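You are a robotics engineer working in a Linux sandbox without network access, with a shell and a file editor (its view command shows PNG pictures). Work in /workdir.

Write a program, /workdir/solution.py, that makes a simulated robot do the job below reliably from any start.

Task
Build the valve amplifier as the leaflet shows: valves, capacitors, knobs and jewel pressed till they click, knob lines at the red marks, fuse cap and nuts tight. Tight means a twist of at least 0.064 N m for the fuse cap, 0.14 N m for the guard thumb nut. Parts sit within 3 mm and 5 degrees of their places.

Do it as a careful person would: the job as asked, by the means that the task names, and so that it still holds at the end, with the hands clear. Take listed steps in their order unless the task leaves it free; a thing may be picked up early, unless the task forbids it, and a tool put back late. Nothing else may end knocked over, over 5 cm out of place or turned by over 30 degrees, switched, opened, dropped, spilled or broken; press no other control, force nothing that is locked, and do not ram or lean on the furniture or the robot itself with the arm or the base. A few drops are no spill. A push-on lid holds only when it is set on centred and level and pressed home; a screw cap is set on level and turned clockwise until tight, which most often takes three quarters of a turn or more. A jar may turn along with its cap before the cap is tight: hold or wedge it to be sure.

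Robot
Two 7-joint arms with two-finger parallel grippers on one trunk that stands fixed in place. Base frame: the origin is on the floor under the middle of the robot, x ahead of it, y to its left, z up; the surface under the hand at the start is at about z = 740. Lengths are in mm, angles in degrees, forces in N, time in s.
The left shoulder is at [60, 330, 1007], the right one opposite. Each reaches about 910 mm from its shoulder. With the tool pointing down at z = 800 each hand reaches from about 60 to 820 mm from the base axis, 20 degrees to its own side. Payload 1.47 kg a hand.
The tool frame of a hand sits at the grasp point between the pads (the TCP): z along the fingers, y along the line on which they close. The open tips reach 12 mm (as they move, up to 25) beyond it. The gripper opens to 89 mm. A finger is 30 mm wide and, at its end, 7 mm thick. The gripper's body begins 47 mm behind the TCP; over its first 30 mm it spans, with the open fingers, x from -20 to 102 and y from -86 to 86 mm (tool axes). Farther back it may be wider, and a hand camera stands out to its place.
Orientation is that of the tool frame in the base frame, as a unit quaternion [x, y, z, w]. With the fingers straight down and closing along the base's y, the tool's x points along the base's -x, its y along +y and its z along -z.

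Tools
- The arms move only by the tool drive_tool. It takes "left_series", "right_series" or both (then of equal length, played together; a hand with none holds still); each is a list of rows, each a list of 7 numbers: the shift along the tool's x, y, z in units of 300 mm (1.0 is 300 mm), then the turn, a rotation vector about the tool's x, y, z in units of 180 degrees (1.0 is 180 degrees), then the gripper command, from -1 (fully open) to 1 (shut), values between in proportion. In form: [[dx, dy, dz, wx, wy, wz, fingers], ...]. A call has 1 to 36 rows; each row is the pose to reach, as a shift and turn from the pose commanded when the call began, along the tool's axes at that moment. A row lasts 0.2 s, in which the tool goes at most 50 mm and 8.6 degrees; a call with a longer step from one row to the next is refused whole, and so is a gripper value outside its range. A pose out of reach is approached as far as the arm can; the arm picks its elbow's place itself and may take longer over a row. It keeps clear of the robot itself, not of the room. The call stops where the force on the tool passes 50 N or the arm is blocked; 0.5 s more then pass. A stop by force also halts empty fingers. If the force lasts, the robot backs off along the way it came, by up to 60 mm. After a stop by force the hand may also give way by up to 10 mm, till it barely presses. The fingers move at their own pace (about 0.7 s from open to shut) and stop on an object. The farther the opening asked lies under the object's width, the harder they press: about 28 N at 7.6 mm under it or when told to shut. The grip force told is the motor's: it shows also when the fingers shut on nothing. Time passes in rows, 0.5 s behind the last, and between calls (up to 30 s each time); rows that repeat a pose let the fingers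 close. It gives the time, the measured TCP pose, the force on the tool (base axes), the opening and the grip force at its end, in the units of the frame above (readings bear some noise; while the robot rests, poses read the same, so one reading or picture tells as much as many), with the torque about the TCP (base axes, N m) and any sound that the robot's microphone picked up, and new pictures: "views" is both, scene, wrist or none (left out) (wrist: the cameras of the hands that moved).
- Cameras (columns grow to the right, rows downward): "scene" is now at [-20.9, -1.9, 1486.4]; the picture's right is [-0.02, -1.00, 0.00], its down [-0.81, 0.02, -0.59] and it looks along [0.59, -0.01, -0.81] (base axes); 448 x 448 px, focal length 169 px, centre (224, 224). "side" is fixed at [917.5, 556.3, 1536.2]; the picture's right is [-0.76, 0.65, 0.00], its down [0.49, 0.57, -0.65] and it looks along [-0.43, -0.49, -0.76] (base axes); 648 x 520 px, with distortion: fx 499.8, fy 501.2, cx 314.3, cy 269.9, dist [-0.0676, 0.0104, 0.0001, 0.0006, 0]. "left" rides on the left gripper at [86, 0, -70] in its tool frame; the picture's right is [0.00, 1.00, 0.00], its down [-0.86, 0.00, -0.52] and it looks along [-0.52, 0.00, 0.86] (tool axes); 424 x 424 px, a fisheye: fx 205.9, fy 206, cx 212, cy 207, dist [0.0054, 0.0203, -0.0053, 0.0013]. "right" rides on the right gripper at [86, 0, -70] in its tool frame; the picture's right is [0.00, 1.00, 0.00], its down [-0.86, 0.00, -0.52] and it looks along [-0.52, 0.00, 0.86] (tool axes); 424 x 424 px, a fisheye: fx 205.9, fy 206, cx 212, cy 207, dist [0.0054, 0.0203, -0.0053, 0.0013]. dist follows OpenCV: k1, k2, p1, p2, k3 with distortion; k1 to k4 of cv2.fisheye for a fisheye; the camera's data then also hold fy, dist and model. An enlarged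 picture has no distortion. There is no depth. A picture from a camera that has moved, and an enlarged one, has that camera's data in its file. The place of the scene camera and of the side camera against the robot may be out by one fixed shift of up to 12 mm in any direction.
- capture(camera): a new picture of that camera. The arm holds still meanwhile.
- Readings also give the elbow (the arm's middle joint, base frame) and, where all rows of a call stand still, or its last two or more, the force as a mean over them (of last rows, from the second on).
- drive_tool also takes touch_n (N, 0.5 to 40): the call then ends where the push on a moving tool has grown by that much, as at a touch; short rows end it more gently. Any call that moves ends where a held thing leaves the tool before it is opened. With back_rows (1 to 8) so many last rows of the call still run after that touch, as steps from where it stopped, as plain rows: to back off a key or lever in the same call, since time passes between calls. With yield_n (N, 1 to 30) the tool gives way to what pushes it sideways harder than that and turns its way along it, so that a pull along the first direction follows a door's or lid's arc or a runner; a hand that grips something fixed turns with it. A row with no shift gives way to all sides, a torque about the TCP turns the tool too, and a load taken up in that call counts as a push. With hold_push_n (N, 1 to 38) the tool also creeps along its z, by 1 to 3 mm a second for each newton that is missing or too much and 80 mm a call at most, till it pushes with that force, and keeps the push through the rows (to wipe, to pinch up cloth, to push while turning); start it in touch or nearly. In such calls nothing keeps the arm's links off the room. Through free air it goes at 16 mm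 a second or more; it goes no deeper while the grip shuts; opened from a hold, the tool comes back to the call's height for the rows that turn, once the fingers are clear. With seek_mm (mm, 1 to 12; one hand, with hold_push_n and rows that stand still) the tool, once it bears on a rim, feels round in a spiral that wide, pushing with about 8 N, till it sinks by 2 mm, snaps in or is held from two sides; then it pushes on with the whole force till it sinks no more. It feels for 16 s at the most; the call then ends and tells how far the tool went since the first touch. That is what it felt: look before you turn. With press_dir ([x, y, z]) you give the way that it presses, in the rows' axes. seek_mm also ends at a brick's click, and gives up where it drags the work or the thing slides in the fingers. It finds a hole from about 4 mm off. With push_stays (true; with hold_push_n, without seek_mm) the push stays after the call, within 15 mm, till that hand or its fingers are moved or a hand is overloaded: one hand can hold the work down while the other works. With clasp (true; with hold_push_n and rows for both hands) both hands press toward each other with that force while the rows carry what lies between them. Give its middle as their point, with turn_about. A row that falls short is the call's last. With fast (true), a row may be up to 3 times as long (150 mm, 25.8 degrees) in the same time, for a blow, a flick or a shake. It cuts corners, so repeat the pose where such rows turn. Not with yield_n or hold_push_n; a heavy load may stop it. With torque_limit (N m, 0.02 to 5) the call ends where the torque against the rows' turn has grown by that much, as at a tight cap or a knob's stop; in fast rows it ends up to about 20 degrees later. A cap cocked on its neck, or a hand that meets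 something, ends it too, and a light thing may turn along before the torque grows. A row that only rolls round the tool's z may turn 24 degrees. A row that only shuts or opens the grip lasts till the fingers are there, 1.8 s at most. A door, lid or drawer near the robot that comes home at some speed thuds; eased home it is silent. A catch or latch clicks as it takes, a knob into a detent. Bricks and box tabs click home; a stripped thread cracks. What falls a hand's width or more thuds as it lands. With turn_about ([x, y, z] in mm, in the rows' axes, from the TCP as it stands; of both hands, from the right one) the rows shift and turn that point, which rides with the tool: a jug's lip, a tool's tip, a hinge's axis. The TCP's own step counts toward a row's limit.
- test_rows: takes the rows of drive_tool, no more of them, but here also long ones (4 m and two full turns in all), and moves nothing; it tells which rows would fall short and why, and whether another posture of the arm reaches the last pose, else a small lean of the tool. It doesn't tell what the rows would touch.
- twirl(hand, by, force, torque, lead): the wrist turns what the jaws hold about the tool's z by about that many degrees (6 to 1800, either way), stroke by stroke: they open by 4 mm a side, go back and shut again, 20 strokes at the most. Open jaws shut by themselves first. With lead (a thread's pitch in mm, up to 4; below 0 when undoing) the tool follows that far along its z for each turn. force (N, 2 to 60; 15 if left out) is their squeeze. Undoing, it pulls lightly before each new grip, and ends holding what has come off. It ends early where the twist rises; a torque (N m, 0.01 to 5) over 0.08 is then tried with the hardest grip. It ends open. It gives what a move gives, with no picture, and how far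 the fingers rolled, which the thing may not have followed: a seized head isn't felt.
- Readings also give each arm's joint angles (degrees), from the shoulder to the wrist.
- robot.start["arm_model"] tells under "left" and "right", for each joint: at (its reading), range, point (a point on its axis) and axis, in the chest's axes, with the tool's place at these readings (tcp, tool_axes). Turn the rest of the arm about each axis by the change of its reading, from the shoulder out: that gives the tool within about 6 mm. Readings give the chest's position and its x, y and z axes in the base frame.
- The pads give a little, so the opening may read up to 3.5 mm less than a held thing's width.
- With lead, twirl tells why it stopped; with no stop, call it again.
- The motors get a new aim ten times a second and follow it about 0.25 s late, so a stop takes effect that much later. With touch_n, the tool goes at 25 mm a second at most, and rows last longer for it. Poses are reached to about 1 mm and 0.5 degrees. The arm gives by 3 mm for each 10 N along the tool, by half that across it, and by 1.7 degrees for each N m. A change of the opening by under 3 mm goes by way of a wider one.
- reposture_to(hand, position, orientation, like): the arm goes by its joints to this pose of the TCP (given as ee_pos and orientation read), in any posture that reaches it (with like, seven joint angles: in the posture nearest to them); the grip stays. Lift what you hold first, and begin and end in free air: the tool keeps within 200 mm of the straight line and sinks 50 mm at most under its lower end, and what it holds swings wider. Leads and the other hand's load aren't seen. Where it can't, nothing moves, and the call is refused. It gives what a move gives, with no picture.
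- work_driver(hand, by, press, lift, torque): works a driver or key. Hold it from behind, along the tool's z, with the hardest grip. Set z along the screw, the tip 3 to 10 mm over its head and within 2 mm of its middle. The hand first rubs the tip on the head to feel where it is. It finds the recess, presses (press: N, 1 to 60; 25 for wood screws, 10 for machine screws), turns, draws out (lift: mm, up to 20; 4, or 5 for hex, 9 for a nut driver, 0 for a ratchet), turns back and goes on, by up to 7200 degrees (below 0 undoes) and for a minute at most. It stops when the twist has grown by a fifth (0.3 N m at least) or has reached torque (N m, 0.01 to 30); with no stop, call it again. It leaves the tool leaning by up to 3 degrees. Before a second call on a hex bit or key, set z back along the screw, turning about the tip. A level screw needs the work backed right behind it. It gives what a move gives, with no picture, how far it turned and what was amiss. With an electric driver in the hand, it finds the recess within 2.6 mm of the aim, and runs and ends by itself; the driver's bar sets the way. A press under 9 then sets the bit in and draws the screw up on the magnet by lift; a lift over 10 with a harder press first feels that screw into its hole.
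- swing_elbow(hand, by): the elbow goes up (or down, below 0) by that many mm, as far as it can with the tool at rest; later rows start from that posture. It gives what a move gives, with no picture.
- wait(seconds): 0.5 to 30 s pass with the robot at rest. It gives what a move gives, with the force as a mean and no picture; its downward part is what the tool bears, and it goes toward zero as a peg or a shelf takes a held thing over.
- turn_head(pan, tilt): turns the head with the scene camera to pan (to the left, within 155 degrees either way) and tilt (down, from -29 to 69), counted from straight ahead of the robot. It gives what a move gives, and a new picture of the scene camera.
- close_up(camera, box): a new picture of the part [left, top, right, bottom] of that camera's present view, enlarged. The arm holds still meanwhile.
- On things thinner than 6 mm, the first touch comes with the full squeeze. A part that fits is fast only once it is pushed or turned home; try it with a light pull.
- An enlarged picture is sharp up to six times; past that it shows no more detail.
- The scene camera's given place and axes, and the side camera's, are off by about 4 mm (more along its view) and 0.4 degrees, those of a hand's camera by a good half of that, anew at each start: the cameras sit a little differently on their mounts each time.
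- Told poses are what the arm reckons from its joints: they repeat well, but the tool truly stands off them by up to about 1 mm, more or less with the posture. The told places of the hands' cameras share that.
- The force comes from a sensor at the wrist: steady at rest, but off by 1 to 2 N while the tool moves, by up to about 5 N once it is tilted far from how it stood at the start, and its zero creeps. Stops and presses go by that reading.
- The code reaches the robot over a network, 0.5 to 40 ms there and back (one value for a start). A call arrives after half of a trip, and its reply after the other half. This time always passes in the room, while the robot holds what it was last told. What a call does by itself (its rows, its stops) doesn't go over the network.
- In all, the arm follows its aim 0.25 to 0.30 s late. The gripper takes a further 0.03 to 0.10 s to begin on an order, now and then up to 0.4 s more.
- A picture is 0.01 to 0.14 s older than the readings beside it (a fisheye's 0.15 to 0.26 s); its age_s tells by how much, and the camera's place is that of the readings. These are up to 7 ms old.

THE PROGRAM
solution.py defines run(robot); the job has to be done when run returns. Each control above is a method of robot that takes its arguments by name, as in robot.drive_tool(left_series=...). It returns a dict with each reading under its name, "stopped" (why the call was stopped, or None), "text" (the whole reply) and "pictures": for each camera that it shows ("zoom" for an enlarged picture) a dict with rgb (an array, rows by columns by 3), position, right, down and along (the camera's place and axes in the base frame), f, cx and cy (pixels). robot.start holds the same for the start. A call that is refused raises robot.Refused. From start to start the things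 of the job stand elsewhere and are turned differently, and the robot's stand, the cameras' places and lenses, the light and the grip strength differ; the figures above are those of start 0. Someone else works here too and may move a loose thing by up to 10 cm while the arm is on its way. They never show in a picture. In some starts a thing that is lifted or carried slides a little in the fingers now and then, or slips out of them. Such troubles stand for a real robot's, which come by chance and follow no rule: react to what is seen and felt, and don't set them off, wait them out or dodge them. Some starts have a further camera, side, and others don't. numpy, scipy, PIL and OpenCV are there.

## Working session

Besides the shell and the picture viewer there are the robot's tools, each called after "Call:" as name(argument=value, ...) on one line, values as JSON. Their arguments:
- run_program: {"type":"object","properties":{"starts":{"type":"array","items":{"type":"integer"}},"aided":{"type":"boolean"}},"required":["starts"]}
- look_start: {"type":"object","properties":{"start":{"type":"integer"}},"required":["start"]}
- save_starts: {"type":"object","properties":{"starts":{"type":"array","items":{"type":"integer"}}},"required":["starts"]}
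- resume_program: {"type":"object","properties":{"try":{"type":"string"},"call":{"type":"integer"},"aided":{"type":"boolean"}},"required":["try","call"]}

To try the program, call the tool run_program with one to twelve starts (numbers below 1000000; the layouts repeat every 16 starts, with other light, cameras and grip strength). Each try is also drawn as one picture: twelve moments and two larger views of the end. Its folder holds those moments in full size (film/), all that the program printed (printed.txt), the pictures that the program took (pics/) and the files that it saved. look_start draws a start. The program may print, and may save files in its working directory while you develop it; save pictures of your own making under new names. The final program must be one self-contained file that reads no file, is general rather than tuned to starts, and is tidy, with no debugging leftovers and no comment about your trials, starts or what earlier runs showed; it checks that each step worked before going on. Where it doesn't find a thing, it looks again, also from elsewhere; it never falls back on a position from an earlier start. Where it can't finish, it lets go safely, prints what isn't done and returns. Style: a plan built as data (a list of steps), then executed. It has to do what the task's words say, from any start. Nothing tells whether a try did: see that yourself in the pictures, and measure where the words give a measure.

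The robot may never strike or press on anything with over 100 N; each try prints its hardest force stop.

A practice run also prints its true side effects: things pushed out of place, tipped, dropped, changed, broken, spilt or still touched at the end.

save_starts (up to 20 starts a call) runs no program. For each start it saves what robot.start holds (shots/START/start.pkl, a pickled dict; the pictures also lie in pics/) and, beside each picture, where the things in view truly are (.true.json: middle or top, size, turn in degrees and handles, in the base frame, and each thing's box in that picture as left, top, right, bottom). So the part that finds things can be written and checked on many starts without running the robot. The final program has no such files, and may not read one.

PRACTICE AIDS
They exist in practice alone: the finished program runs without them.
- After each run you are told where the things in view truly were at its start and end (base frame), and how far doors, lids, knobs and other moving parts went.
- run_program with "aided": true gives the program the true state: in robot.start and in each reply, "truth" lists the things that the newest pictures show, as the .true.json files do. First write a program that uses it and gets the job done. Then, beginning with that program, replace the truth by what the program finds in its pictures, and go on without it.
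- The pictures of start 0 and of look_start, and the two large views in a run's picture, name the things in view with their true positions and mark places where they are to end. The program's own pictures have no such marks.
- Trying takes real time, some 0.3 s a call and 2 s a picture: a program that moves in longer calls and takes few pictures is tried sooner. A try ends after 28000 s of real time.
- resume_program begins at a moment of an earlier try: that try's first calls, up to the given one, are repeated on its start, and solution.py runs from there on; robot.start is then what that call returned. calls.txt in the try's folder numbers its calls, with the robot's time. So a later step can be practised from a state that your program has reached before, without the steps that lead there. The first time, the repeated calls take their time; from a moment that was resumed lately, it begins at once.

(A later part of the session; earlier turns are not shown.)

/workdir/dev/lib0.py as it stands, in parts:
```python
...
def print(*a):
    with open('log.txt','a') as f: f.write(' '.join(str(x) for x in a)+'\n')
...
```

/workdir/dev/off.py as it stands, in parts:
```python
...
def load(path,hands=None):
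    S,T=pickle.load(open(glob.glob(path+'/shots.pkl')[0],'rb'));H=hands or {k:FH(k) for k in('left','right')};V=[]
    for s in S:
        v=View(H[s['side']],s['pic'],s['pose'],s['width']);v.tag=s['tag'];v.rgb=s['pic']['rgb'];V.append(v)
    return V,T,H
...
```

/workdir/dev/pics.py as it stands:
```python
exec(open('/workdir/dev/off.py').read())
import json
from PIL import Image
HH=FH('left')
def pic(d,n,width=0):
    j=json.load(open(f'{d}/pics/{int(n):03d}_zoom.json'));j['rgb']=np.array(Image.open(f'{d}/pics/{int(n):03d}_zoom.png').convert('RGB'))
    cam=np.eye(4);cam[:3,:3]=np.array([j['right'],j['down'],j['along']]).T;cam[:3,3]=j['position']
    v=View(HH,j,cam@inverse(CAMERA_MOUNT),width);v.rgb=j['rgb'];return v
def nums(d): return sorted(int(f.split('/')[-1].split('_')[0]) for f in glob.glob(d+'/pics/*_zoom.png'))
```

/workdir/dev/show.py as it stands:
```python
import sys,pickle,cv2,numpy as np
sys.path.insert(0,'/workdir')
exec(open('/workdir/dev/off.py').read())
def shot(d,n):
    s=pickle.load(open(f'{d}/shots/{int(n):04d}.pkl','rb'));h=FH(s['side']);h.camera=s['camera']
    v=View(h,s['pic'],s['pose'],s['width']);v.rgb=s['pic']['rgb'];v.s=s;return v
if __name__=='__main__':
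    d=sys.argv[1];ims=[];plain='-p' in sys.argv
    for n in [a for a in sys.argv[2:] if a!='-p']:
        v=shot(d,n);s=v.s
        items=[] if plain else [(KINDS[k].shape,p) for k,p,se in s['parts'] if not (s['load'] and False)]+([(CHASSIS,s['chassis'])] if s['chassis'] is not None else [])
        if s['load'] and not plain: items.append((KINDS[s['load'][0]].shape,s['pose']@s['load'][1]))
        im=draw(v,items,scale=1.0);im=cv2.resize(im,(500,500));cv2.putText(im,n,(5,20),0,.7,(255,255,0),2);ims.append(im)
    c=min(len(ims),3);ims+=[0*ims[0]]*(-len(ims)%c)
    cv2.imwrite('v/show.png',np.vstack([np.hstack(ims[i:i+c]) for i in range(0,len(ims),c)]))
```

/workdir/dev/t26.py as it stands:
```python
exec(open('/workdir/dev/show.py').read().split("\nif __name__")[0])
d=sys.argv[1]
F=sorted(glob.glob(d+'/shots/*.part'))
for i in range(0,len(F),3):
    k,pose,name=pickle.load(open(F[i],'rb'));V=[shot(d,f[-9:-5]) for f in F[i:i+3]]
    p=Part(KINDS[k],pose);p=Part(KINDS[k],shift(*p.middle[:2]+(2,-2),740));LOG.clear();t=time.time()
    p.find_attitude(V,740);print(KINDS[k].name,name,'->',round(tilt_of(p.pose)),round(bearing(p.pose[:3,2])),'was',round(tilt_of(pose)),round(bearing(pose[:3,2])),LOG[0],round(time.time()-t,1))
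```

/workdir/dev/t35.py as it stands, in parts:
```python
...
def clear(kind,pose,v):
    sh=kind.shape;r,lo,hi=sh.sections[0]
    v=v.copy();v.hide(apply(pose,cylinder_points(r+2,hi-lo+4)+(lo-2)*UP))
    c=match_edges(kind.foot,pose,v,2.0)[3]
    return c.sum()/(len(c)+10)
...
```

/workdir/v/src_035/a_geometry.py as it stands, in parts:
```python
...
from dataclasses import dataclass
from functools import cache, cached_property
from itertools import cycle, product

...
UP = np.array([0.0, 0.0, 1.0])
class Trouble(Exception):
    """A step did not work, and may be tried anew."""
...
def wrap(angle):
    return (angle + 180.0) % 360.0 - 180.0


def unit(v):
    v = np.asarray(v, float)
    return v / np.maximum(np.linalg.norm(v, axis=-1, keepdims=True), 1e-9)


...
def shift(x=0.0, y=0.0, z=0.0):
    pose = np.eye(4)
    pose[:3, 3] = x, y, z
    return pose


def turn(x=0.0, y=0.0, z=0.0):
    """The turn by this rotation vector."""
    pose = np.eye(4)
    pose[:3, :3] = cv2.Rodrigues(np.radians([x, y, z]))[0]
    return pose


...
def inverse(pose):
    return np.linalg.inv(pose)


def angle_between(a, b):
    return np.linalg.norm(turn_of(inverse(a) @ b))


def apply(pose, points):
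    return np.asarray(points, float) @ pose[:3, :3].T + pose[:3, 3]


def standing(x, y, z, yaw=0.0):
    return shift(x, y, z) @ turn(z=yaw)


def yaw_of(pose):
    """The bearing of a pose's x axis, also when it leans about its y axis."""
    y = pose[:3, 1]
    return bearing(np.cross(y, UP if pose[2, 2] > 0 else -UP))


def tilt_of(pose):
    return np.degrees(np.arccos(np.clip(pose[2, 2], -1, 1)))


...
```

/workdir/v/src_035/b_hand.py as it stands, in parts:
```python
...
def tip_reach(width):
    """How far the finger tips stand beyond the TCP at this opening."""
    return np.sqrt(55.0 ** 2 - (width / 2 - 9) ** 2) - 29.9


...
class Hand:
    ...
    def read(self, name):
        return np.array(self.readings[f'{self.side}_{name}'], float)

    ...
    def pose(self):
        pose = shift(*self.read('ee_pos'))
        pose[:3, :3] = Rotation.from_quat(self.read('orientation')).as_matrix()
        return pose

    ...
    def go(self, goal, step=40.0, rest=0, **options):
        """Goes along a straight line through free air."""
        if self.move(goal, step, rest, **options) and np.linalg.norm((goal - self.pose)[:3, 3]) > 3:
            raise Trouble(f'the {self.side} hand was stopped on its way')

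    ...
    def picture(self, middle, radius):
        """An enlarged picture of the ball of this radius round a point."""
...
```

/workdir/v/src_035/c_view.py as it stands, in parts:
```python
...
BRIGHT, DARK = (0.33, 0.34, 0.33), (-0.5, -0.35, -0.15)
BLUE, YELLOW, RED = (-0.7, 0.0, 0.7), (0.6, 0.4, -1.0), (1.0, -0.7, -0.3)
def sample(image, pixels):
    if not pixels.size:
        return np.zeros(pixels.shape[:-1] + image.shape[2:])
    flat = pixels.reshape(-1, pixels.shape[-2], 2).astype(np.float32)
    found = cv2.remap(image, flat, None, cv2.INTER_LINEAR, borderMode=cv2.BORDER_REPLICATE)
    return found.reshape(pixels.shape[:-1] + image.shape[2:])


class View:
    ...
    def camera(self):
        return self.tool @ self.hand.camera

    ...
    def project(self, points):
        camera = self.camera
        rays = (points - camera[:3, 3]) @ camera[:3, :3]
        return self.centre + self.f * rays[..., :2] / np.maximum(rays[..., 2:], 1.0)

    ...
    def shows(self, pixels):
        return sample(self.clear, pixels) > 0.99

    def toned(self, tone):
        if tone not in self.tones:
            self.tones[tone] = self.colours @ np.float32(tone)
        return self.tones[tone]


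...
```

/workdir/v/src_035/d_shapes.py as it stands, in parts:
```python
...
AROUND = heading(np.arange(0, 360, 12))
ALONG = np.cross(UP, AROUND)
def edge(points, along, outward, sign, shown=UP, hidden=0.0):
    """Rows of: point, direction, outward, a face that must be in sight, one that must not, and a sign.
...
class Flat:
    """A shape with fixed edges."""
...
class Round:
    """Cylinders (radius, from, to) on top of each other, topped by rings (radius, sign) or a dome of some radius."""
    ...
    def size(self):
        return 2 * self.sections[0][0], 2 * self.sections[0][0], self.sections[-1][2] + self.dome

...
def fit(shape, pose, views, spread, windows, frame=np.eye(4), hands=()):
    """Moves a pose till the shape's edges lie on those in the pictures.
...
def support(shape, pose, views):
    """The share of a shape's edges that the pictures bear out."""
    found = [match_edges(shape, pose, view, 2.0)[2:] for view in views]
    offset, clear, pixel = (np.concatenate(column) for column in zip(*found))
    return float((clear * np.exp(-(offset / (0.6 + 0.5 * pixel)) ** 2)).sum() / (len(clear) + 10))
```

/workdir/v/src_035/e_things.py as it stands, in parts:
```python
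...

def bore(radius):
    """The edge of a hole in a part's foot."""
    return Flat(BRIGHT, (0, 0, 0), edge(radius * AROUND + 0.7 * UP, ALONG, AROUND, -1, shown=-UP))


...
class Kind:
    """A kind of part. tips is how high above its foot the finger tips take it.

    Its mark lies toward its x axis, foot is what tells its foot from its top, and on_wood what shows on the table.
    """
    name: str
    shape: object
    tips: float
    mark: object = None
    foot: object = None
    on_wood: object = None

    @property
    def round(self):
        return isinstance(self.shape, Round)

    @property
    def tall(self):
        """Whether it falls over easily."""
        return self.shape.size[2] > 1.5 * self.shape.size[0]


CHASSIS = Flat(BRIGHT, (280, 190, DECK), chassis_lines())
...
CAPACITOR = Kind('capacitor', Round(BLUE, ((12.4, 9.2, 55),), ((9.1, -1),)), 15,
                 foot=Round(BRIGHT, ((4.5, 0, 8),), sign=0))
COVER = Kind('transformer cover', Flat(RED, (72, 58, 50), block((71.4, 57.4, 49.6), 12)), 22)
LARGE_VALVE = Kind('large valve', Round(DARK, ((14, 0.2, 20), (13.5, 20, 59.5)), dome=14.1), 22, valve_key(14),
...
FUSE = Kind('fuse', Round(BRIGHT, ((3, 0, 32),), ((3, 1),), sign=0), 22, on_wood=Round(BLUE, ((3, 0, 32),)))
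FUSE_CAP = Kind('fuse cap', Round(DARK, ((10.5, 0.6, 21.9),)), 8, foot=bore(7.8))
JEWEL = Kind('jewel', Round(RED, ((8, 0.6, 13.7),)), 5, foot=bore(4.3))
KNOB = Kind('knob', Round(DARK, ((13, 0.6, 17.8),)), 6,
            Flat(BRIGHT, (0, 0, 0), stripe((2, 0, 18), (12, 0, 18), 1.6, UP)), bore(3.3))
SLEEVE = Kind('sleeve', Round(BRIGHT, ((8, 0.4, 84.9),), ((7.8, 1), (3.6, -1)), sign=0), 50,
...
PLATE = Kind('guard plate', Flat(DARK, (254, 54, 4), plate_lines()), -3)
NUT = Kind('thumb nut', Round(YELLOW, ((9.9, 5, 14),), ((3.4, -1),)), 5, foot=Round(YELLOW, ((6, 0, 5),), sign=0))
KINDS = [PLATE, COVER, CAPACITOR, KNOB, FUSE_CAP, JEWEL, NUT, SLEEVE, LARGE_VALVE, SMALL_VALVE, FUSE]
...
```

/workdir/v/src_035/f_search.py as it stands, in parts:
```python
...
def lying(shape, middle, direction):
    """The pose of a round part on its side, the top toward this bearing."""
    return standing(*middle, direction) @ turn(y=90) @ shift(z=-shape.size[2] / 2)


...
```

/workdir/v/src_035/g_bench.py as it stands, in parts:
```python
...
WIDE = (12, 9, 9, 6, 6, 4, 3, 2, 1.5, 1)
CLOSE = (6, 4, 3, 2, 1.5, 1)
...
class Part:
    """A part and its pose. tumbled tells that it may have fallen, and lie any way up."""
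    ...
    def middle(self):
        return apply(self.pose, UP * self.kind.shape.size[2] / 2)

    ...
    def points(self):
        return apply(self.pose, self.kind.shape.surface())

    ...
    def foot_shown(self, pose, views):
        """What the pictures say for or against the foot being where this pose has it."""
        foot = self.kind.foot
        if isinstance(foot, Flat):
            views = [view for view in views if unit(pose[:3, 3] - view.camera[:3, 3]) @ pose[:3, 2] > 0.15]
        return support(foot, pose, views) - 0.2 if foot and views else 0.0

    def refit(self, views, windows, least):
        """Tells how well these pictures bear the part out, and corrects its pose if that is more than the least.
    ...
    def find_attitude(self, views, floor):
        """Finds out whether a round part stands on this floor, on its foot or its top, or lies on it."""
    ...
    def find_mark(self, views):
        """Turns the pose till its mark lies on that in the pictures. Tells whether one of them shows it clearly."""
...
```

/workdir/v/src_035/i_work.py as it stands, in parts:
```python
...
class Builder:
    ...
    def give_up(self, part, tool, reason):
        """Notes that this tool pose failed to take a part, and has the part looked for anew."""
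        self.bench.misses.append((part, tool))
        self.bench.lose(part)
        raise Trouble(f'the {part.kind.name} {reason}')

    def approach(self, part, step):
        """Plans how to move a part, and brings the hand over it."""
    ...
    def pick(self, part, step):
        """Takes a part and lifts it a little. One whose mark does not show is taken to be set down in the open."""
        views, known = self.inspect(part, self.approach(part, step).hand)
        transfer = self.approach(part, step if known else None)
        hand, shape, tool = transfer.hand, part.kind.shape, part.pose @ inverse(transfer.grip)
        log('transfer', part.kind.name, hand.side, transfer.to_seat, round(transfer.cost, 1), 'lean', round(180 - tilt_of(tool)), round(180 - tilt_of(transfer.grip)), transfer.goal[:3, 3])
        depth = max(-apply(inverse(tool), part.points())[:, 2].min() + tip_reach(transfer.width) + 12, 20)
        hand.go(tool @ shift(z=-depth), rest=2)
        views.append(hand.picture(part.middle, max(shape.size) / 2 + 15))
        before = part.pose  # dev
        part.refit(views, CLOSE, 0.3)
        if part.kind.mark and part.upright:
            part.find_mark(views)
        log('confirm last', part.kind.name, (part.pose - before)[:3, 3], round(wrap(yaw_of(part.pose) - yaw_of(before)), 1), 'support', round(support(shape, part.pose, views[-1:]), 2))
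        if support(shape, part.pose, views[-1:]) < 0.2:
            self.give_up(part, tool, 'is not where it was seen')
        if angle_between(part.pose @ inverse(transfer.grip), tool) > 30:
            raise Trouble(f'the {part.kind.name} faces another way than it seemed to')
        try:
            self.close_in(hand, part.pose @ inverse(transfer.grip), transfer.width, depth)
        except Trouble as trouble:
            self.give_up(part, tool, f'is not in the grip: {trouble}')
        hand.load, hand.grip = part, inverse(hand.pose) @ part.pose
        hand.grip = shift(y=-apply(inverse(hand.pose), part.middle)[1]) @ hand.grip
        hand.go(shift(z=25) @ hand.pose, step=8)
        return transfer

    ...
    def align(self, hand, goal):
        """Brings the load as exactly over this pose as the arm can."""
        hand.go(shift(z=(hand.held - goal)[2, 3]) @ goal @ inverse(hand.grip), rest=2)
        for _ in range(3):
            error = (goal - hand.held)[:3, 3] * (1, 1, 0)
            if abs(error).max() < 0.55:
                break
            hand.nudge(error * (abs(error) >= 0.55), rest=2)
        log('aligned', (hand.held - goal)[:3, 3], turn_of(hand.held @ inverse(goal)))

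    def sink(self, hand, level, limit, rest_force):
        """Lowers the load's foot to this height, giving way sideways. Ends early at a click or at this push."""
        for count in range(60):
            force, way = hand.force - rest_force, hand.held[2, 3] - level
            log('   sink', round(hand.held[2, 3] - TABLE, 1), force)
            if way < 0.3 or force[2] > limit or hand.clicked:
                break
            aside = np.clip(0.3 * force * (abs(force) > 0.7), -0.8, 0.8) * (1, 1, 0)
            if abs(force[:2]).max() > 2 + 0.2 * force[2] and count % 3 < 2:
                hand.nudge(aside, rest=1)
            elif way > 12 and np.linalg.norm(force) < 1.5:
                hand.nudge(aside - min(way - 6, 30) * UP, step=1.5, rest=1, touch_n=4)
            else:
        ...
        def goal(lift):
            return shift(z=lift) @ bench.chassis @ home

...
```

View /workdir/v/a.png

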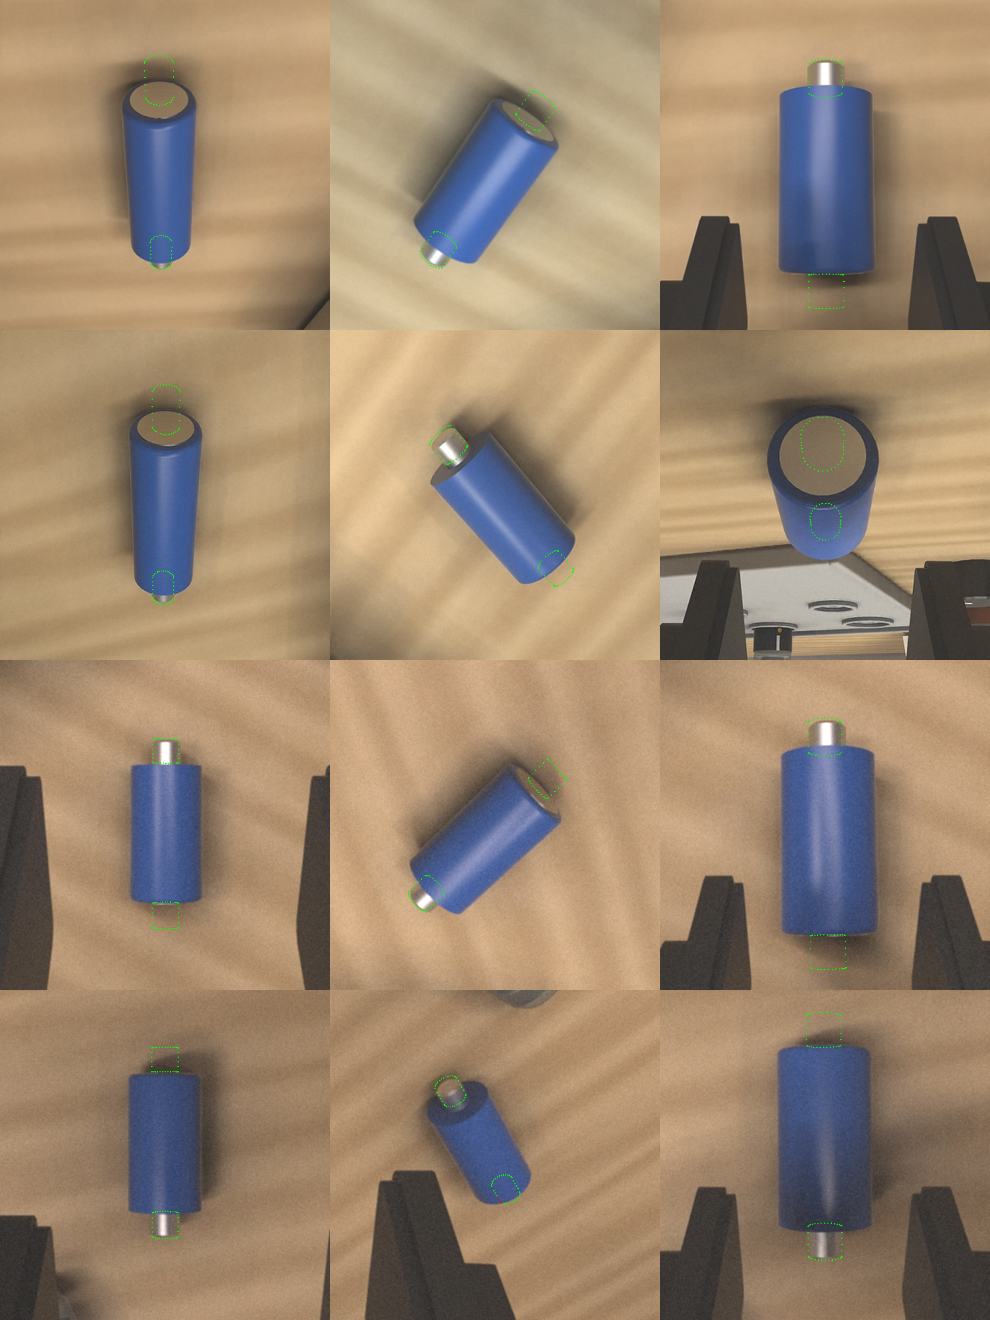

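```bash
cd /workdir && cat > dev/t36.py <<'E'
exec(open('/workdir/dev/t35.py').read().split("def energy")[0])
exec(open('/workdir/dev/pics.py').read().split('\n',1)[1])
D=[]
for d,ns,k,p in G:
    if KINDS[k] is not CAPACITOR: continue
    V=[shot(d,n) for n in ns];D.append((d[5:]+f'/{ns[0]}',V,p))
d='runs/035_start61'
C=[pic(d,n,0) for n in (110,111,114,115,119,120,123,124)]+[pic(d,n,0) for n in nums(d)[:18]]
fit(CHASSIS,standing(627,82,740,-94),C,(9,9,0,0,0,3),WIDE,hands=[HH])
D.append(('61',[pic(d,n,35) for n in (178,181,188)],lying(CAPACITOR.shape,np.array([450,-147,752.4]),205)))
sh=CAPACITOR.shape
D=[(n,V,[fit(sh,q,V,(5,5,.15,0,0,8),CLOSE) for q in (p,p@shift(z=sh.sections[0][1]+sh.size[2])@turn(y=180))]) for n,V,p in D]
def ridge(pose,v,tone):
    sight=unit(v.camera[:3,3]-pose[:3,3]);ax=pose[:3,2];side=unit(np.cross(sight,ax))
    P=apply(pose,np.linspace(1,6,6)[:,None]*UP)[:,None]+4.5*np.cross(ax,side)+np.arange(-7,7.1,.5)[:,None]*side
    pr=sample(v.toned(tone),v.project(P)).mean(0)
    return pr[7:-7].max()-max(pr[:5].mean(),pr[-5:].mean())
if __name__=='__main__':
  for tone in BRIGHT,(0,0,1.0):
    for r in (1.5,2,2.5,3):
        F=Round(tone,((r,0,6.5),));M=[]
        for n,V,P in D: M.append([support(F,q,V[:2]) for q in P])
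        M=np.array(M);print(tone,r,'true',np.sort(M[:,0])[[0,1,10]],'false',np.sort(M[:,1])[[10,-2,-1]],'margin',np.sort(M[:,0]-M[:,1])[:4])
  for n,V,P in D: print(n,*['/'.join(f'{ridge(q,v,(0,0,1.0)):.2f}' for v in V) for q in P],[round(unit(P[0][:3,3]-v.camera[:3,3])@P[0][:3,2],2) for v in V])
E
OMP_NUM_THREADS=1 python3 dev/t36.py
```

```text
(0.33, 0.34, 0.33) 1.5 true [0.11 0.14 0.26] false [0.04 0.14 0.15] margin [-0.03  0.07  0.09  0.09]
(0.33, 0.34, 0.33) 2 true [0.12 0.15 0.25] false [0.03 0.13 0.14] margin [0.02 0.09 0.09 0.12]
(0.33, 0.34, 0.33) 2.5 true [0.13 0.14 0.21] false [0.03 0.11 0.12] margin [0.07 0.09 0.09 0.1 ]
(0.33, 0.34, 0.33) 3 true [0.07 0.08 0.18] false [0.04 0.11 0.13] margin [0.01 0.02 0.03 0.05]
(0, 0, 1.0) 1.5 true [0.1  0.1  0.27] false [0.06 0.14 0.14] margin [-0.03  0.06  0.07  0.08]
(0, 0, 1.0) 2 true [0.12 0.14 0.26] false [0.06 0.15 0.16] margin [0.01 0.1  0.11 0.11]
(0, 0, 1.0) 2.5 true [0.13 0.15 0.21] false [0.07 0.13 0.15] margin [0.08 0.09 0.09 0.1 ]
(0, 0, 1.0) 3 true [0.09 0.1  0.18] false [0.05 0.14 0.15] margin [0.   0.05 0.06 0.06]
018_start27/283 0.41/0.71/0.82 0.05/-0.10/-0.12 [np.float64(0.34), np.float64(-0.19), np.float64(-0.29)]
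018_start28/128 0.48/0.74/0.12 -0.09/-0.02/-0.03 [np.float64(-0.42), np.float64(0.0), np.float64(-0.72)]
018_start28/152 0.13/0.44/0.71 -0.00/-0.08/-0.04 [np.float64(-0.61), np.float64(-0.41), np.float64(-0.3)]
018_start28/213 0.86/0.45/0.69 -0.14/0.08/-0.09 [np.float64(-0.16), np.float64(0.48), np.float64(-0.24)]
018_start28/239 0.68/0.71/0.72 -0.03/-0.07/-0.06 [np.float64(-0.08), np.float64(-0.25), np.float64(-0.3)]
021_start39/164 0.88/0.52/0.61 -0.06/0.04/-0.10 [np.float64(-0.21), np.float64(0.46), np.float64(-0.4)]
021_start39/186 0.24/0.70/0.01 -0.01/0.00/-0.01 [np.float64(-0.57), np.float64(0.2), np.float64(-0.96)]
021_start44/128 0.75/0.72/0.51 -0.02/0.07/0.15 [np.float64(-0.08), np.float64(-0.25), np.float64(-0.19)]
021_start44/164 0.87/0.65/0.69 -0.06/-0.12/-0.12 [np.float64(-0.08), np.float64(-0.36), np.float64(-0.3)]
021_start44/223 0.85/0.40/0.68 -0.11/0.07/-0.06 [np.float64(-0.15), np.float64(0.56), np.float64(-0.24)]
021_start44/247 0.77/0.50/0.63 -0.04/-0.07/-0.06 [np.float64(-0.08), np.float64(-0.39), np.float64(-0.31)]
021_start45/132 0.40/0.69/0.06 -0.00/-0.03/-0.03 [np.float64(-0.1), np.float64(-0.14), np.float64(-0.18)]
021_start45/154 0.84/0.66/0.76 -0.08/-0.11/-0.11 [np.float64(-0.08), np.float64(-0.34), np.float64(-0.3)]
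034_start44/128 0.73/0.67/0.54 -0.03/0.09/0.12 [np.float64(-0.09), np.float64(-0.25), np.float64(-0.2)]
034_start44/165 0.94/0.66/0.67 -0.07/-0.12/-0.11 [np.float64(-0.08), np.float64(-0.36), np.float64(-0.3)]
034_start44/224 0.84/0.41/0.61 -0.09/0.07/-0.05 [np.float64(-0.14), np.float64(0.56), np.float64(-0.23)]
034_start44/344 0.80/0.53/0.90/0.73 -0.02/-0.02/-0.05/-0.05 [np.float64(-0.09), np.float64(-0.39), np.float64(-0.26), np.float64(-0.31)]
034_start45/132 0.41/0.74/0.06 -0.00/-0.04/-0.03 [np.float64(-0.1), np.float64(-0.14), np.float64(-0.18)]
034_start45/155 0.79/0.65/0.77 -0.08/-0.05/-0.11 [np.float64(-0.08), np.float64(-0.34), np.float64(-0.3)]
61 0.75/0.68/0.12 -0.04/-0.05/-0.01 [np.float64(-0.22), np.float64(-0.36), np.float64(0.79)]
```

```bash
cd /workdir && ls runs/*/shots/*.part | sed 's/\/shots.*//' | uniq -c; for d in $(ls runs/*/shots/*.part | sed 's/\/shots.*//' | uniq); do OMP_NUM_THREADS=1 python3 dev/t26.py $d | cut -c1-170; done
```

```text
     30 runs/033_start40
jewel side -> 90 170 was 90 169 attitudes 0.38+0.00@0 0.38+0.00@0 0.37-0.18@180 0.72+0.42@90 0.62+0.41@91 0.59-0.00@90 0.62+0.03@90 0.40-0.01@89 0.72+0.39@90 0.5
jewel inverted -> 90 -28 was 91 -28 attitudes 0.47+0.00@0 0.47+0.00@0 0.45-0.17@180 0.68+0.00@90 0.39-0.02@99 0.41-0.05@81 0.42+0.01@80 0.61+0.00@90 0.70+0.00@90 0.5
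jewel side2 -> 89 -147 was 91 -146 attitudes 0.44+0.00@0 0.44+0.00@0 0.42-0.15@180 0.60+0.41@89 0.64+0.31@90 0.63+0.28@90 0.41+0.00@81 0.44-0.01@80 0.42-0.10@99 0.5
jewel upright -> 0 51 was 0 130 attitudes 0.78+0.00@0 0.78+0.00@0 0.73-0.19@180 0.38-0.00@90 0.41-0.09@90 0.43-0.05@90 0.41-0.02@90 0.37-0.01@90 0.40+0.00@90 0.5
fuse cap side -> 90 -101 was 90 -101 attitudes 0.24+0.00@0 0.24+0.00@0 0.24-0.08@180 0.30+0.04@101 0.16+0.05@90 0.64+0.33@90 0.63+0.33@90 0.50+0.29@91 0.20-0.01@90 0.5
fuse cap inverted -> 180 54 was 180 179 attitudes 0.78+0.00@0 0.78+0.00@0 0.72+0.52@180 0.30+0.00@90 0.32+0.09@90 0.26+0.02@90 0.28+0.03@90 0.32+0.07@90 0.31+0.07@90 0.5
knob side -> 90 -113 was 90 -114 attitudes 0.29+0.00@0 0.29+0.00@0 0.29-0.12@180 0.34-0.15@90 0.75+0.58@90 0.77+0.61@90 0.78+0.61@90 0.36-0.12@90 0.36-0.14@90 0.5
knob inverted -> 90 -18 was 90 -19 attitudes 0.33+0.00@0 0.33+0.00@0 0.34-0.10@180 0.73+0.00@90 0.17-0.10@90 0.29-0.15@90 0.27-0.18@90 0.19-0.09@90 0.74+0.00@90 0.5
knob side2 -> 90 -158 was 90 -159 attitudes 0.36+0.00@0 0.36+0.00@0 0.36-0.09@180 0.74+0.48@90 0.74+0.48@90 0.69+0.49@90 0.25-0.09@90 0.26-0.11@90 0.21-0.16@90 0.5
knob upright -> 0 26 was 28 -126 attitudes 0.01+0.00@0 0.01+0.00@0 0.00-0.20@180 0.00+0.00@90 0.00+0.00@90 0.00-0.20@90 0.00-0.20@90 0.00-0.20@90 0.00-0.20@90 0.5
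```

```bash
cd /workdir && grep -n "2833\|2836\|2839" -A2 runs/034_start44/log.txt | cut -c1-220 | head -30; python3 - <<'E'
import pickle,cv2,numpy as np
ims=[cv2.resize(pickle.load(open(f'/workdir/runs/034_start44/shots/{n}.pkl','rb'))['pic']['rgb'][:,:,::-1],(450,450)) for n in (2833,2836,2839)]
cv2.imwrite('/workdir/v/a.png',np.hstack(ims))
E
```

```text
2270:STATE 2839 call 1839 wall 2739
2271-   #1840 2267.3 r repos   p[ 340.1 -450.2 1053.4] F[-0.1  0.4  1. ] M[-0.07  0.02 -0.02] w30.8 q=[  0   6  71 -28] 
2272-   #1841 2268.3 r drive 2  p[ 341.  -450.2 1054.5] F[0.  0.3 0.8] M[-0.05  0.03 -0.01] w0.0 q=[  0   6  71 -29] 
--
3534:   #2833 picture
3535-   #2834 3492.3 l repos   p[446.5 304.1 965.1] F[-0.5  0.5  1. ] M[-0.11 -0.05  0.01] w30.0 q=[ 12   4  62 129] 
3536-   #2835 3493.3 l drive 2  p[446.5 303.  965.1] F[-0.3  0.1  1. ] M[-0.04 -0.03  0.01] w30.0 q=[ 12   4  62 130] 
3537:   #2836 picture
3538-   #2837 3499.1 l repos   p[442.6 268.2 965.2] F[-0.1  0.7  0.6] M[-0.12  0.01  0.01] w30.0 q=[ -12   -4   62 -129] 
3539-   #2838 3500.1 l drive 2  p[442.5 268.4 965.2] F[-0.6  0.2  0.9] M[-0.06 -0.06  0.01] w30.0 q=[ -12   -3   62 -130] 
3540:   #2839 picture
3541-attitudes 0.50-0.07@136 0.79+0.08@0 0.33-0.20@180 0.32-0.12@90 0.28+0.07@90 0.28-0.15@98 0.26-0.15@96 0.25+0.01@90 0.30-0.07@90
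3542-confirm thumb nut [ 0. -0. -0.] support 0.79 [461.46 284.01 740.  ]
```

View /workdir/v/a.png

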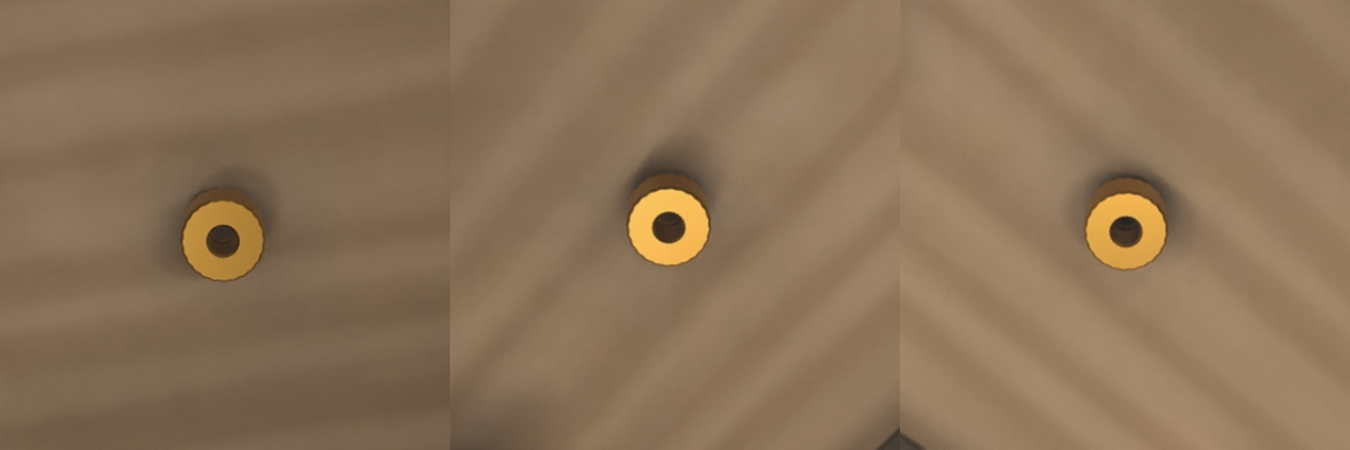

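```bash
cd /workdir && python3 - <<'E'
import re
def sub(f,a,b):
    s=open(f).read();assert s.count(a)==1,(f,a,s.count(a));open(f,'w').write(s.replace(a,b))
sub('src/a_geometry.py','from functools import cache, cached_property\n','from functools import cache, cached_property, partial\n')
sub('src/e_things.py','''def bore(radius):
    """The edge of a hole in a part's foot."""
    return Flat(BRIGHT, (0, 0, 0), edge(radius * AROUND + 0.7 * UP, ALONG, AROUND, -1, shown=-UP))
''','''def bore_shown(radius, pose, views):
    """What the pictures say for or against a hole in a part's foot."""
    rim = Flat(BRIGHT, (0, 0, 0), edge(radius * AROUND + 0.7 * UP, ALONG, AROUND, -1, shown=-UP))
    views = [view for view in views if unit(pose[:3, 3] - view.camera[:3, 3]) @ pose[:3, 2] > 0.15]
    return support(rim, pose, views) - 0.2 if views else 0.0


def neck_shown(radius, pose, views):
    """What the pictures say for or against a brass neck at a part's foot."""
    return support(Round(YELLOW, ((radius, 0, 5),), sign=0), pose, views) - 0.2


def pin_shown(radius, pose, views):
    """What the pictures say for or against a steel pin at a part's foot, which gleams along its middle."""
    gleams, along = [], pose[:3, 2]
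    for view in views:
        across = radius * unit(np.cross(view.camera[:3, 3] - pose[:3, 3], along))
        spine = pose[:3, 3] + np.cross(along, across) + np.arange(1, 7)[:, None, None] * along
        pixels = view.project(spine + np.linspace(-1.55, 1.55, 29)[:, None] * across)
        profile = sample(view.toned(BRIGHT), pixels).mean(0) * view.shows(pixels).all()
        gleams.append(profile[7:-7].max() - max(profile[:5].mean(), profile[-5:].mean()))
    return np.clip(gleams, 0, 0.6).mean() - 0.1
''')
sub('src/e_things.py',"Its mark lies toward its x axis, foot is what tells its foot from its top, and on_wood what shows on the table.","Its mark lies toward its x axis, foot is a test that tells its foot from its top, on_wood what shows on the table.")
sub('src/e_things.py',''', 15,
                 foot=Round(BRIGHT, ((4.5, 0, 8),), sign=0))''',', 15, foot=partial(pin_shown, 4.5))')
sub('src/e_things.py','foot=bore(7.8)','foot=partial(bore_shown, 7.8)')
sub('src/e_things.py','foot=bore(4.3)','foot=partial(bore_shown, 4.3)')
sub('src/e_things.py','bore(3.3))','partial(bore_shown, 3.3))')
sub('src/e_things.py','foot=Round(YELLOW, ((6, 0, 5),), sign=0))','foot=partial(neck_shown, 6))')
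sub('src/g_bench.py','''        """What the pictures say for or against the foot being where this pose has it."""
        foot = self.kind.foot
        if isinstance(foot, Flat):
            views = [view for view in views if unit(pose[:3, 3] - view.camera[:3, 3]) @ pose[:3, 2] > 0.15]
        return support(foot, pose, views) - 0.2 if foot and views else 0.0
''','''        return self.kind.foot(pose, views) if self.kind.foot else 0.0
''')
sub('src/i_work.py','''        transfer = self.approach(part, step if known else None)
        hand, shape, tool = transfer.hand, part.kind.shape, part.pose @ inverse(transfer.grip)
        log('transfer', part.kind.name, hand.side, transfer.to_seat, round(transfer.cost, 1), 'lean', round(180 - tilt_of(tool)), round(180 - tilt_of(transfer.grip)), transfer.goal[:3, 3])
        depth = max(-apply(inverse(tool), part.points())[:, 2].min() + tip_reach(transfer.width) + 12, 20)
        hand.go(tool @ shift(z=-depth), rest=2)
        views.append(hand.picture(part.middle, max(shape.size) / 2 + 15))
        before = part.pose  # dev
        part.refit(views, CLOSE, 0.3)
        if part.kind.mark and part.upright:
            part.find_mark(views)
        log('confirm last', part.kind.name, (part.pose - before)[:3, 3], round(wrap(yaw_of(part.pose) - yaw_of(before)), 1), 'support', round(support(shape, part.pose, views[-1:]), 2))
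        if support(shape, part.pose, views[-1:]) < 0.2:
            self.give_up(part, tool, 'is not where it was seen')
        if angle_between(part.pose @ inverse(transfer.grip), tool) > 30:
            raise Trouble(f'the {part.kind.name} faces another way than it seemed to')
''','''        for _ in range(3):
            transfer = self.approach(part, step if known else None)
            hand, shape, tool = transfer.hand, part.kind.shape, part.pose @ inverse(transfer.grip)
            log('transfer', part.kind.name, hand.side, transfer.to_seat, round(transfer.cost, 1), 'lean', round(180 - tilt_of(tool)), round(180 - tilt_of(transfer.grip)), transfer.goal[:3, 3])
            depth = max(-apply(inverse(tool), part.points())[:, 2].min() + tip_reach(transfer.width) + 12, 20)
            hand.go(tool @ shift(z=-depth), rest=2)
            views.append(hand.picture(part.middle, max(shape.size) / 2 + 15))
            before = part.pose  # dev
            part.refit(views, CLOSE, 0.3)
            if part.kind.mark and part.upright:
                part.find_mark(views)
            log('confirm last', part.kind.name, (part.pose - before)[:3, 3], round(wrap(yaw_of(part.pose) - yaw_of(before)), 1), 'support', round(support(shape, part.pose, views[-1:]), 2))
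            if support(shape, part.pose, views[-1:]) < 0.2:
                self.give_up(part, tool, 'is not where it was seen')
            if angle_between(part.pose @ inverse(transfer.grip), tool) < 30:
                break
        else:
            self.give_up(part, tool, 'does not show which way it faces')
''')
E
cat >> dev/t36.py <<'E'
  for n,V,P in D:
    o=[]
    for k in (2,3):
        for q in P:
            p=Part(CAPACITOR,q);p.refit(V[:k],CLOSE,0.3);o.append(int(p.pose[:3,2]@P[0][:3,2]>0.9))
    p=Part(CAPACITOR,P[1]);LOG.clear();p.find_attitude(V,P[0][2,3]-12.4)
    print(n,o,int(p.pose[:3,2]@P[0][:3,2]>0.9),[round(float(support(sh,q,V[:2])+pin_shown(4.5,q,V[:2])),2) for q in P],LOG[0][10:])
E
sed -i 's/^  for tone in BRIGHT,(0,0,1.0):/  for tone in ():/; s/^  for n,V,P in D: print(n,\*/  for n,V,P in []: print(n,*/' dev/t36.py; OMP_NUM_THREADS=1 python3 dev/t36.py
```

```text
018_start27/283 [1, 1, 1, 1] 1 [0.93, 0.4] 0.57+0.40@90 0.12-0.06@0 0.17+0.00@180 0.56+0.40@90 0.57+0.40@90 0.57+0.40@90 0.07-0.08@90 0.22-0.06@90 0.17-0.09@108
018_start28/128 [1, 1, 1, 1] 1 [1.01, 0.47] 0.62+0.28@90 0.12-0.00@0 0.13+0.04@180 0.62+0.28@90 0.61-0.10@90 0.08-0.10@90 0.18-0.10@90 0.09-0.09@90 0.61+0.28@90
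018_start28/152 [1, 1, 1, 1] 1 [0.68, 0.56] 0.72+0.17@90 0.12-0.03@0 0.21+0.01@180 0.72+0.16@90 0.72+0.16@90 0.18-0.10@90 0.21-0.09@93 0.05-0.09@90 0.71+0.17@90
018_start28/213 [1, 1, 1, 1] 1 [1.25, 0.56] 0.83+0.46@90 0.08-0.04@0 0.14-0.05@180 0.83+0.46@90 0.16-0.10@90 0.20-0.09@90 0.16-0.07@90 0.14-0.10@90 0.83+0.46@90
018_start28/239 [1, 1, 1, 1] 1 [1.03, 0.52] 0.68+0.45@90 0.10+0.06@0 0.13+0.11@180 0.68+0.45@90 0.12-0.10@90 0.20-0.09@90 0.05-0.10@90 0.67+0.45@90 0.67+0.45@90
021_start39/164 [1, 1, 1, 1] 1 [1.08, 0.45] 0.61+0.46@93 0.18+0.08@0 0.21+0.13@180 0.60+0.46@93 0.60+0.46@93 0.06-0.10@90 0.24-0.08@90 0.24-0.10@90 0.60+0.46@93
021_start39/186 [1, 1, 1, 1] 1 [0.93, 0.54] 0.72+0.10@90 0.14-0.04@0 0.21-0.05@180 0.73+0.10@90 0.13-0.05@90 0.15-0.07@90 0.15-0.07@90 0.07-0.09@90 0.73+0.11@90
021_start44/128 [1, 1, 1, 1] 1 [1.0, 0.45] 0.51+0.44@93 0.08-0.10@0 0.11-0.09@180 0.51+0.44@93 0.51+0.44@93 0.08-0.10@90 0.10-0.10@90 0.13-0.09@90 0.51+0.44@93
021_start44/164 [1, 1, 1, 1] 1 [0.97, 0.45] 0.57+0.44@90 0.12-0.00@0 0.11+0.08@180 0.57+0.43@90 0.57+0.44@90 0.57+0.44@90 0.15-0.10@102 0.24-0.10@90 0.13-0.10@90
021_start44/223 [1, 1, 1, 1] 1 [1.12, 0.47] 0.73+0.44@90 0.13-0.03@0 0.25-0.09@180 0.73+0.44@90 0.13-0.09@90 0.24-0.08@90 0.23-0.07@90 0.15-0.10@90 0.73+0.44@90
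021_start44/247 [1, 1, 1, 1] 1 [0.87, 0.43] 0.59+0.37@90 0.10+0.10@0 0.13+0.11@180 0.59+0.38@90 0.20-0.10@90 0.21-0.10@92 0.07-0.10@90 0.59+0.38@90 0.59+0.38@90
021_start45/132 [1, 1, 1, 1] 1 [1.21, 0.71] 0.84+0.26@90 0.09-0.10@0 0.10-0.10@180 0.12-0.10@90 0.84+0.26@90 0.83+0.26@90 0.83+0.26@90 0.08-0.10@90 0.16-0.10@90
021_start45/154 [1, 1, 1, 1] 1 [0.94, 0.32] 0.49+0.47@90 0.10-0.08@0 0.13-0.02@180 0.49+0.47@90 0.49+0.47@90 0.49+0.47@90 0.19-0.10@91 0.26-0.10@90 0.09-0.10@100
034_start44/128 [1, 1, 1, 1] 1 [1.05, 0.52] 0.60+0.48@90 0.08-0.10@0 0.09-0.09@180 0.60+0.48@90 0.53-0.02@87 0.08-0.10@90 0.09-0.10@90 0.13-0.09@90 0.60+0.48@90
034_start44/165 [1, 1, 1, 1] 1 [0.92, 0.37] 0.53+0.44@90 0.11+0.03@0 0.14+0.07@180 0.53+0.43@90 0.53+0.44@90 0.54+0.44@90 0.09-0.10@90 0.21-0.10@90 0.06-0.09@90
034_start44/224 [1, 1, 1, 1] 1 [1.13, 0.49] 0.73+0.42@90 0.13-0.04@0 0.23-0.08@180 0.73+0.42@90 0.14-0.10@90 0.23-0.07@90 0.21-0.06@90 0.15-0.10@90 0.73+0.42@90
034_start44/344 [1, 1, 1, 1] 1 [0.94, 0.49] 0.59+0.43@90 0.11+0.06@0 0.13+0.13@180 0.60+0.42@90 0.12-0.10@97 0.19-0.10@90 0.10-0.09@90 0.59+0.43@90 0.59+0.43@90
034_start45/132 [1, 1, 1, 1] 1 [1.2, 0.69] 0.77+0.26@90 0.10-0.10@0 0.10-0.10@180 0.12-0.10@90 0.77+0.26@90 0.77+0.26@90 0.77+0.26@90 0.07-0.10@90 0.15-0.10@90
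034_start45/155 [1, 1, 1, 1] 1 [0.84, 0.27] 0.41+0.47@90 0.12-0.06@0 0.11-0.04@180 0.42+0.47@90 0.41+0.47@90 0.42+0.47@90 0.14-0.10@92 0.27-0.10@90 0.07-0.09@90
61 [1, 1, 1, 1] 1 [1.05, 0.56] 0.47+0.32@90 0.10-0.04@0 0.15-0.00@180 0.47+0.32@90 0.47+0.32@90 0.12-0.10@90 0.07-0.09@90 0.12-0.10@90 0.04-0.08@90
```

```bash
cd /workdir && cat runs/035_start60/printed.txt; python3 - <<'E'
import cv2,glob,numpy as np
F=sorted(glob.glob('runs/035_start60/pics/*_zoom.png'),key=lambda f:int(f.split('/')[-1].split('_')[0]))
F=F[52:112]
ims=[]
for f in F:
    i=cv2.resize(cv2.imread(f),(150,150));cv2.putText(i,f.split('/')[-1][:-9],(3,14),0,.5,(0,255,255),1);ims.append(i)
cv2.imwrite('v/a.png',np.vstack([np.hstack(ims[i:i+10]) for i in range(0,60,10)]))
E
```

```text
starting over: the capacitor faces another way than it seemed to
starting over: the transformer cover does not go home
The amplifier is built.
```

View /workdir/v/a.png

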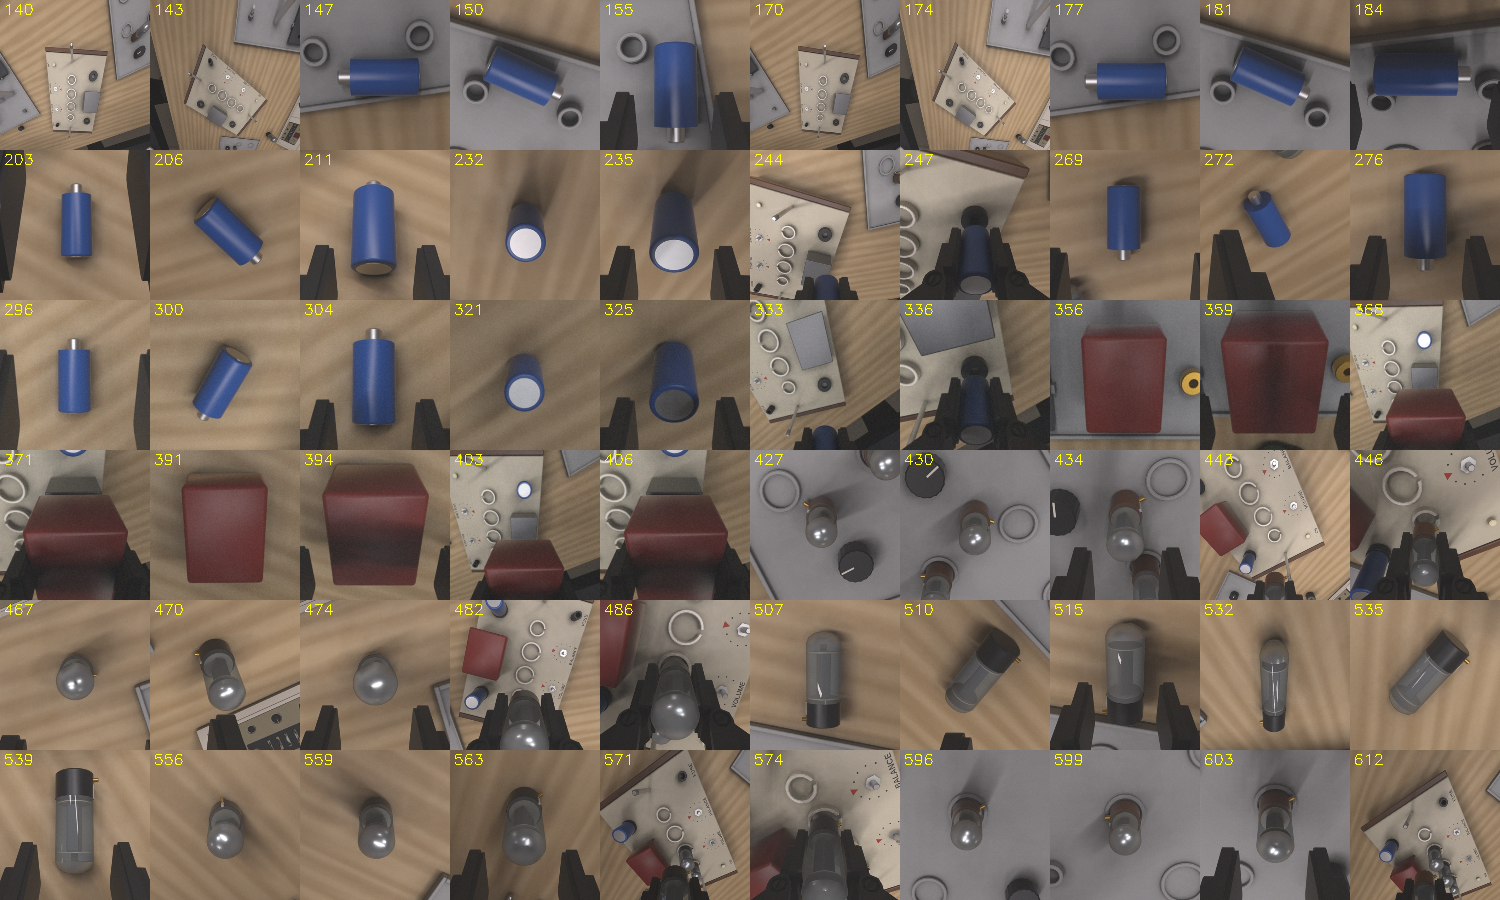

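```bash
cd /workdir && cat > dev/t37.py <<'E'
# montage of the pictures just before each re-survey of a final run
import cv2,glob,numpy as np,sys,json
rows=[]
for d in sys.argv[1:]:
    F=sorted(glob.glob(f'runs/{d}/pics/*_zoom.png'),key=lambda f:int(f.split('/')[-1].split('_')[0]))
    Z=[json.load(open(f[:-3]+'json'))['position'] for f in F]
    S=[abs(z[2]-1140)<4 and abs(z[0]-410)<5 and z[1]<-430 for z in Z]
    for i in range(10,len(F)):
        if S[i] and not S[i-1]:
            ims=[]
            for f in F[i-6:i]:
                m=cv2.resize(cv2.imread(f),(250,250));cv2.putText(m,d[-2:]+':'+f.split('/')[-1][:-9],(3,14),0,.5,(0,255,255),1);ims.append(m)
            rows.append(np.hstack(ims))
cv2.imwrite('v/a.png',np.vstack(rows))
E
python3 dev/t37.py 035_start64 035_start65 035_start66 035_start59
```

```text
(no output)
```

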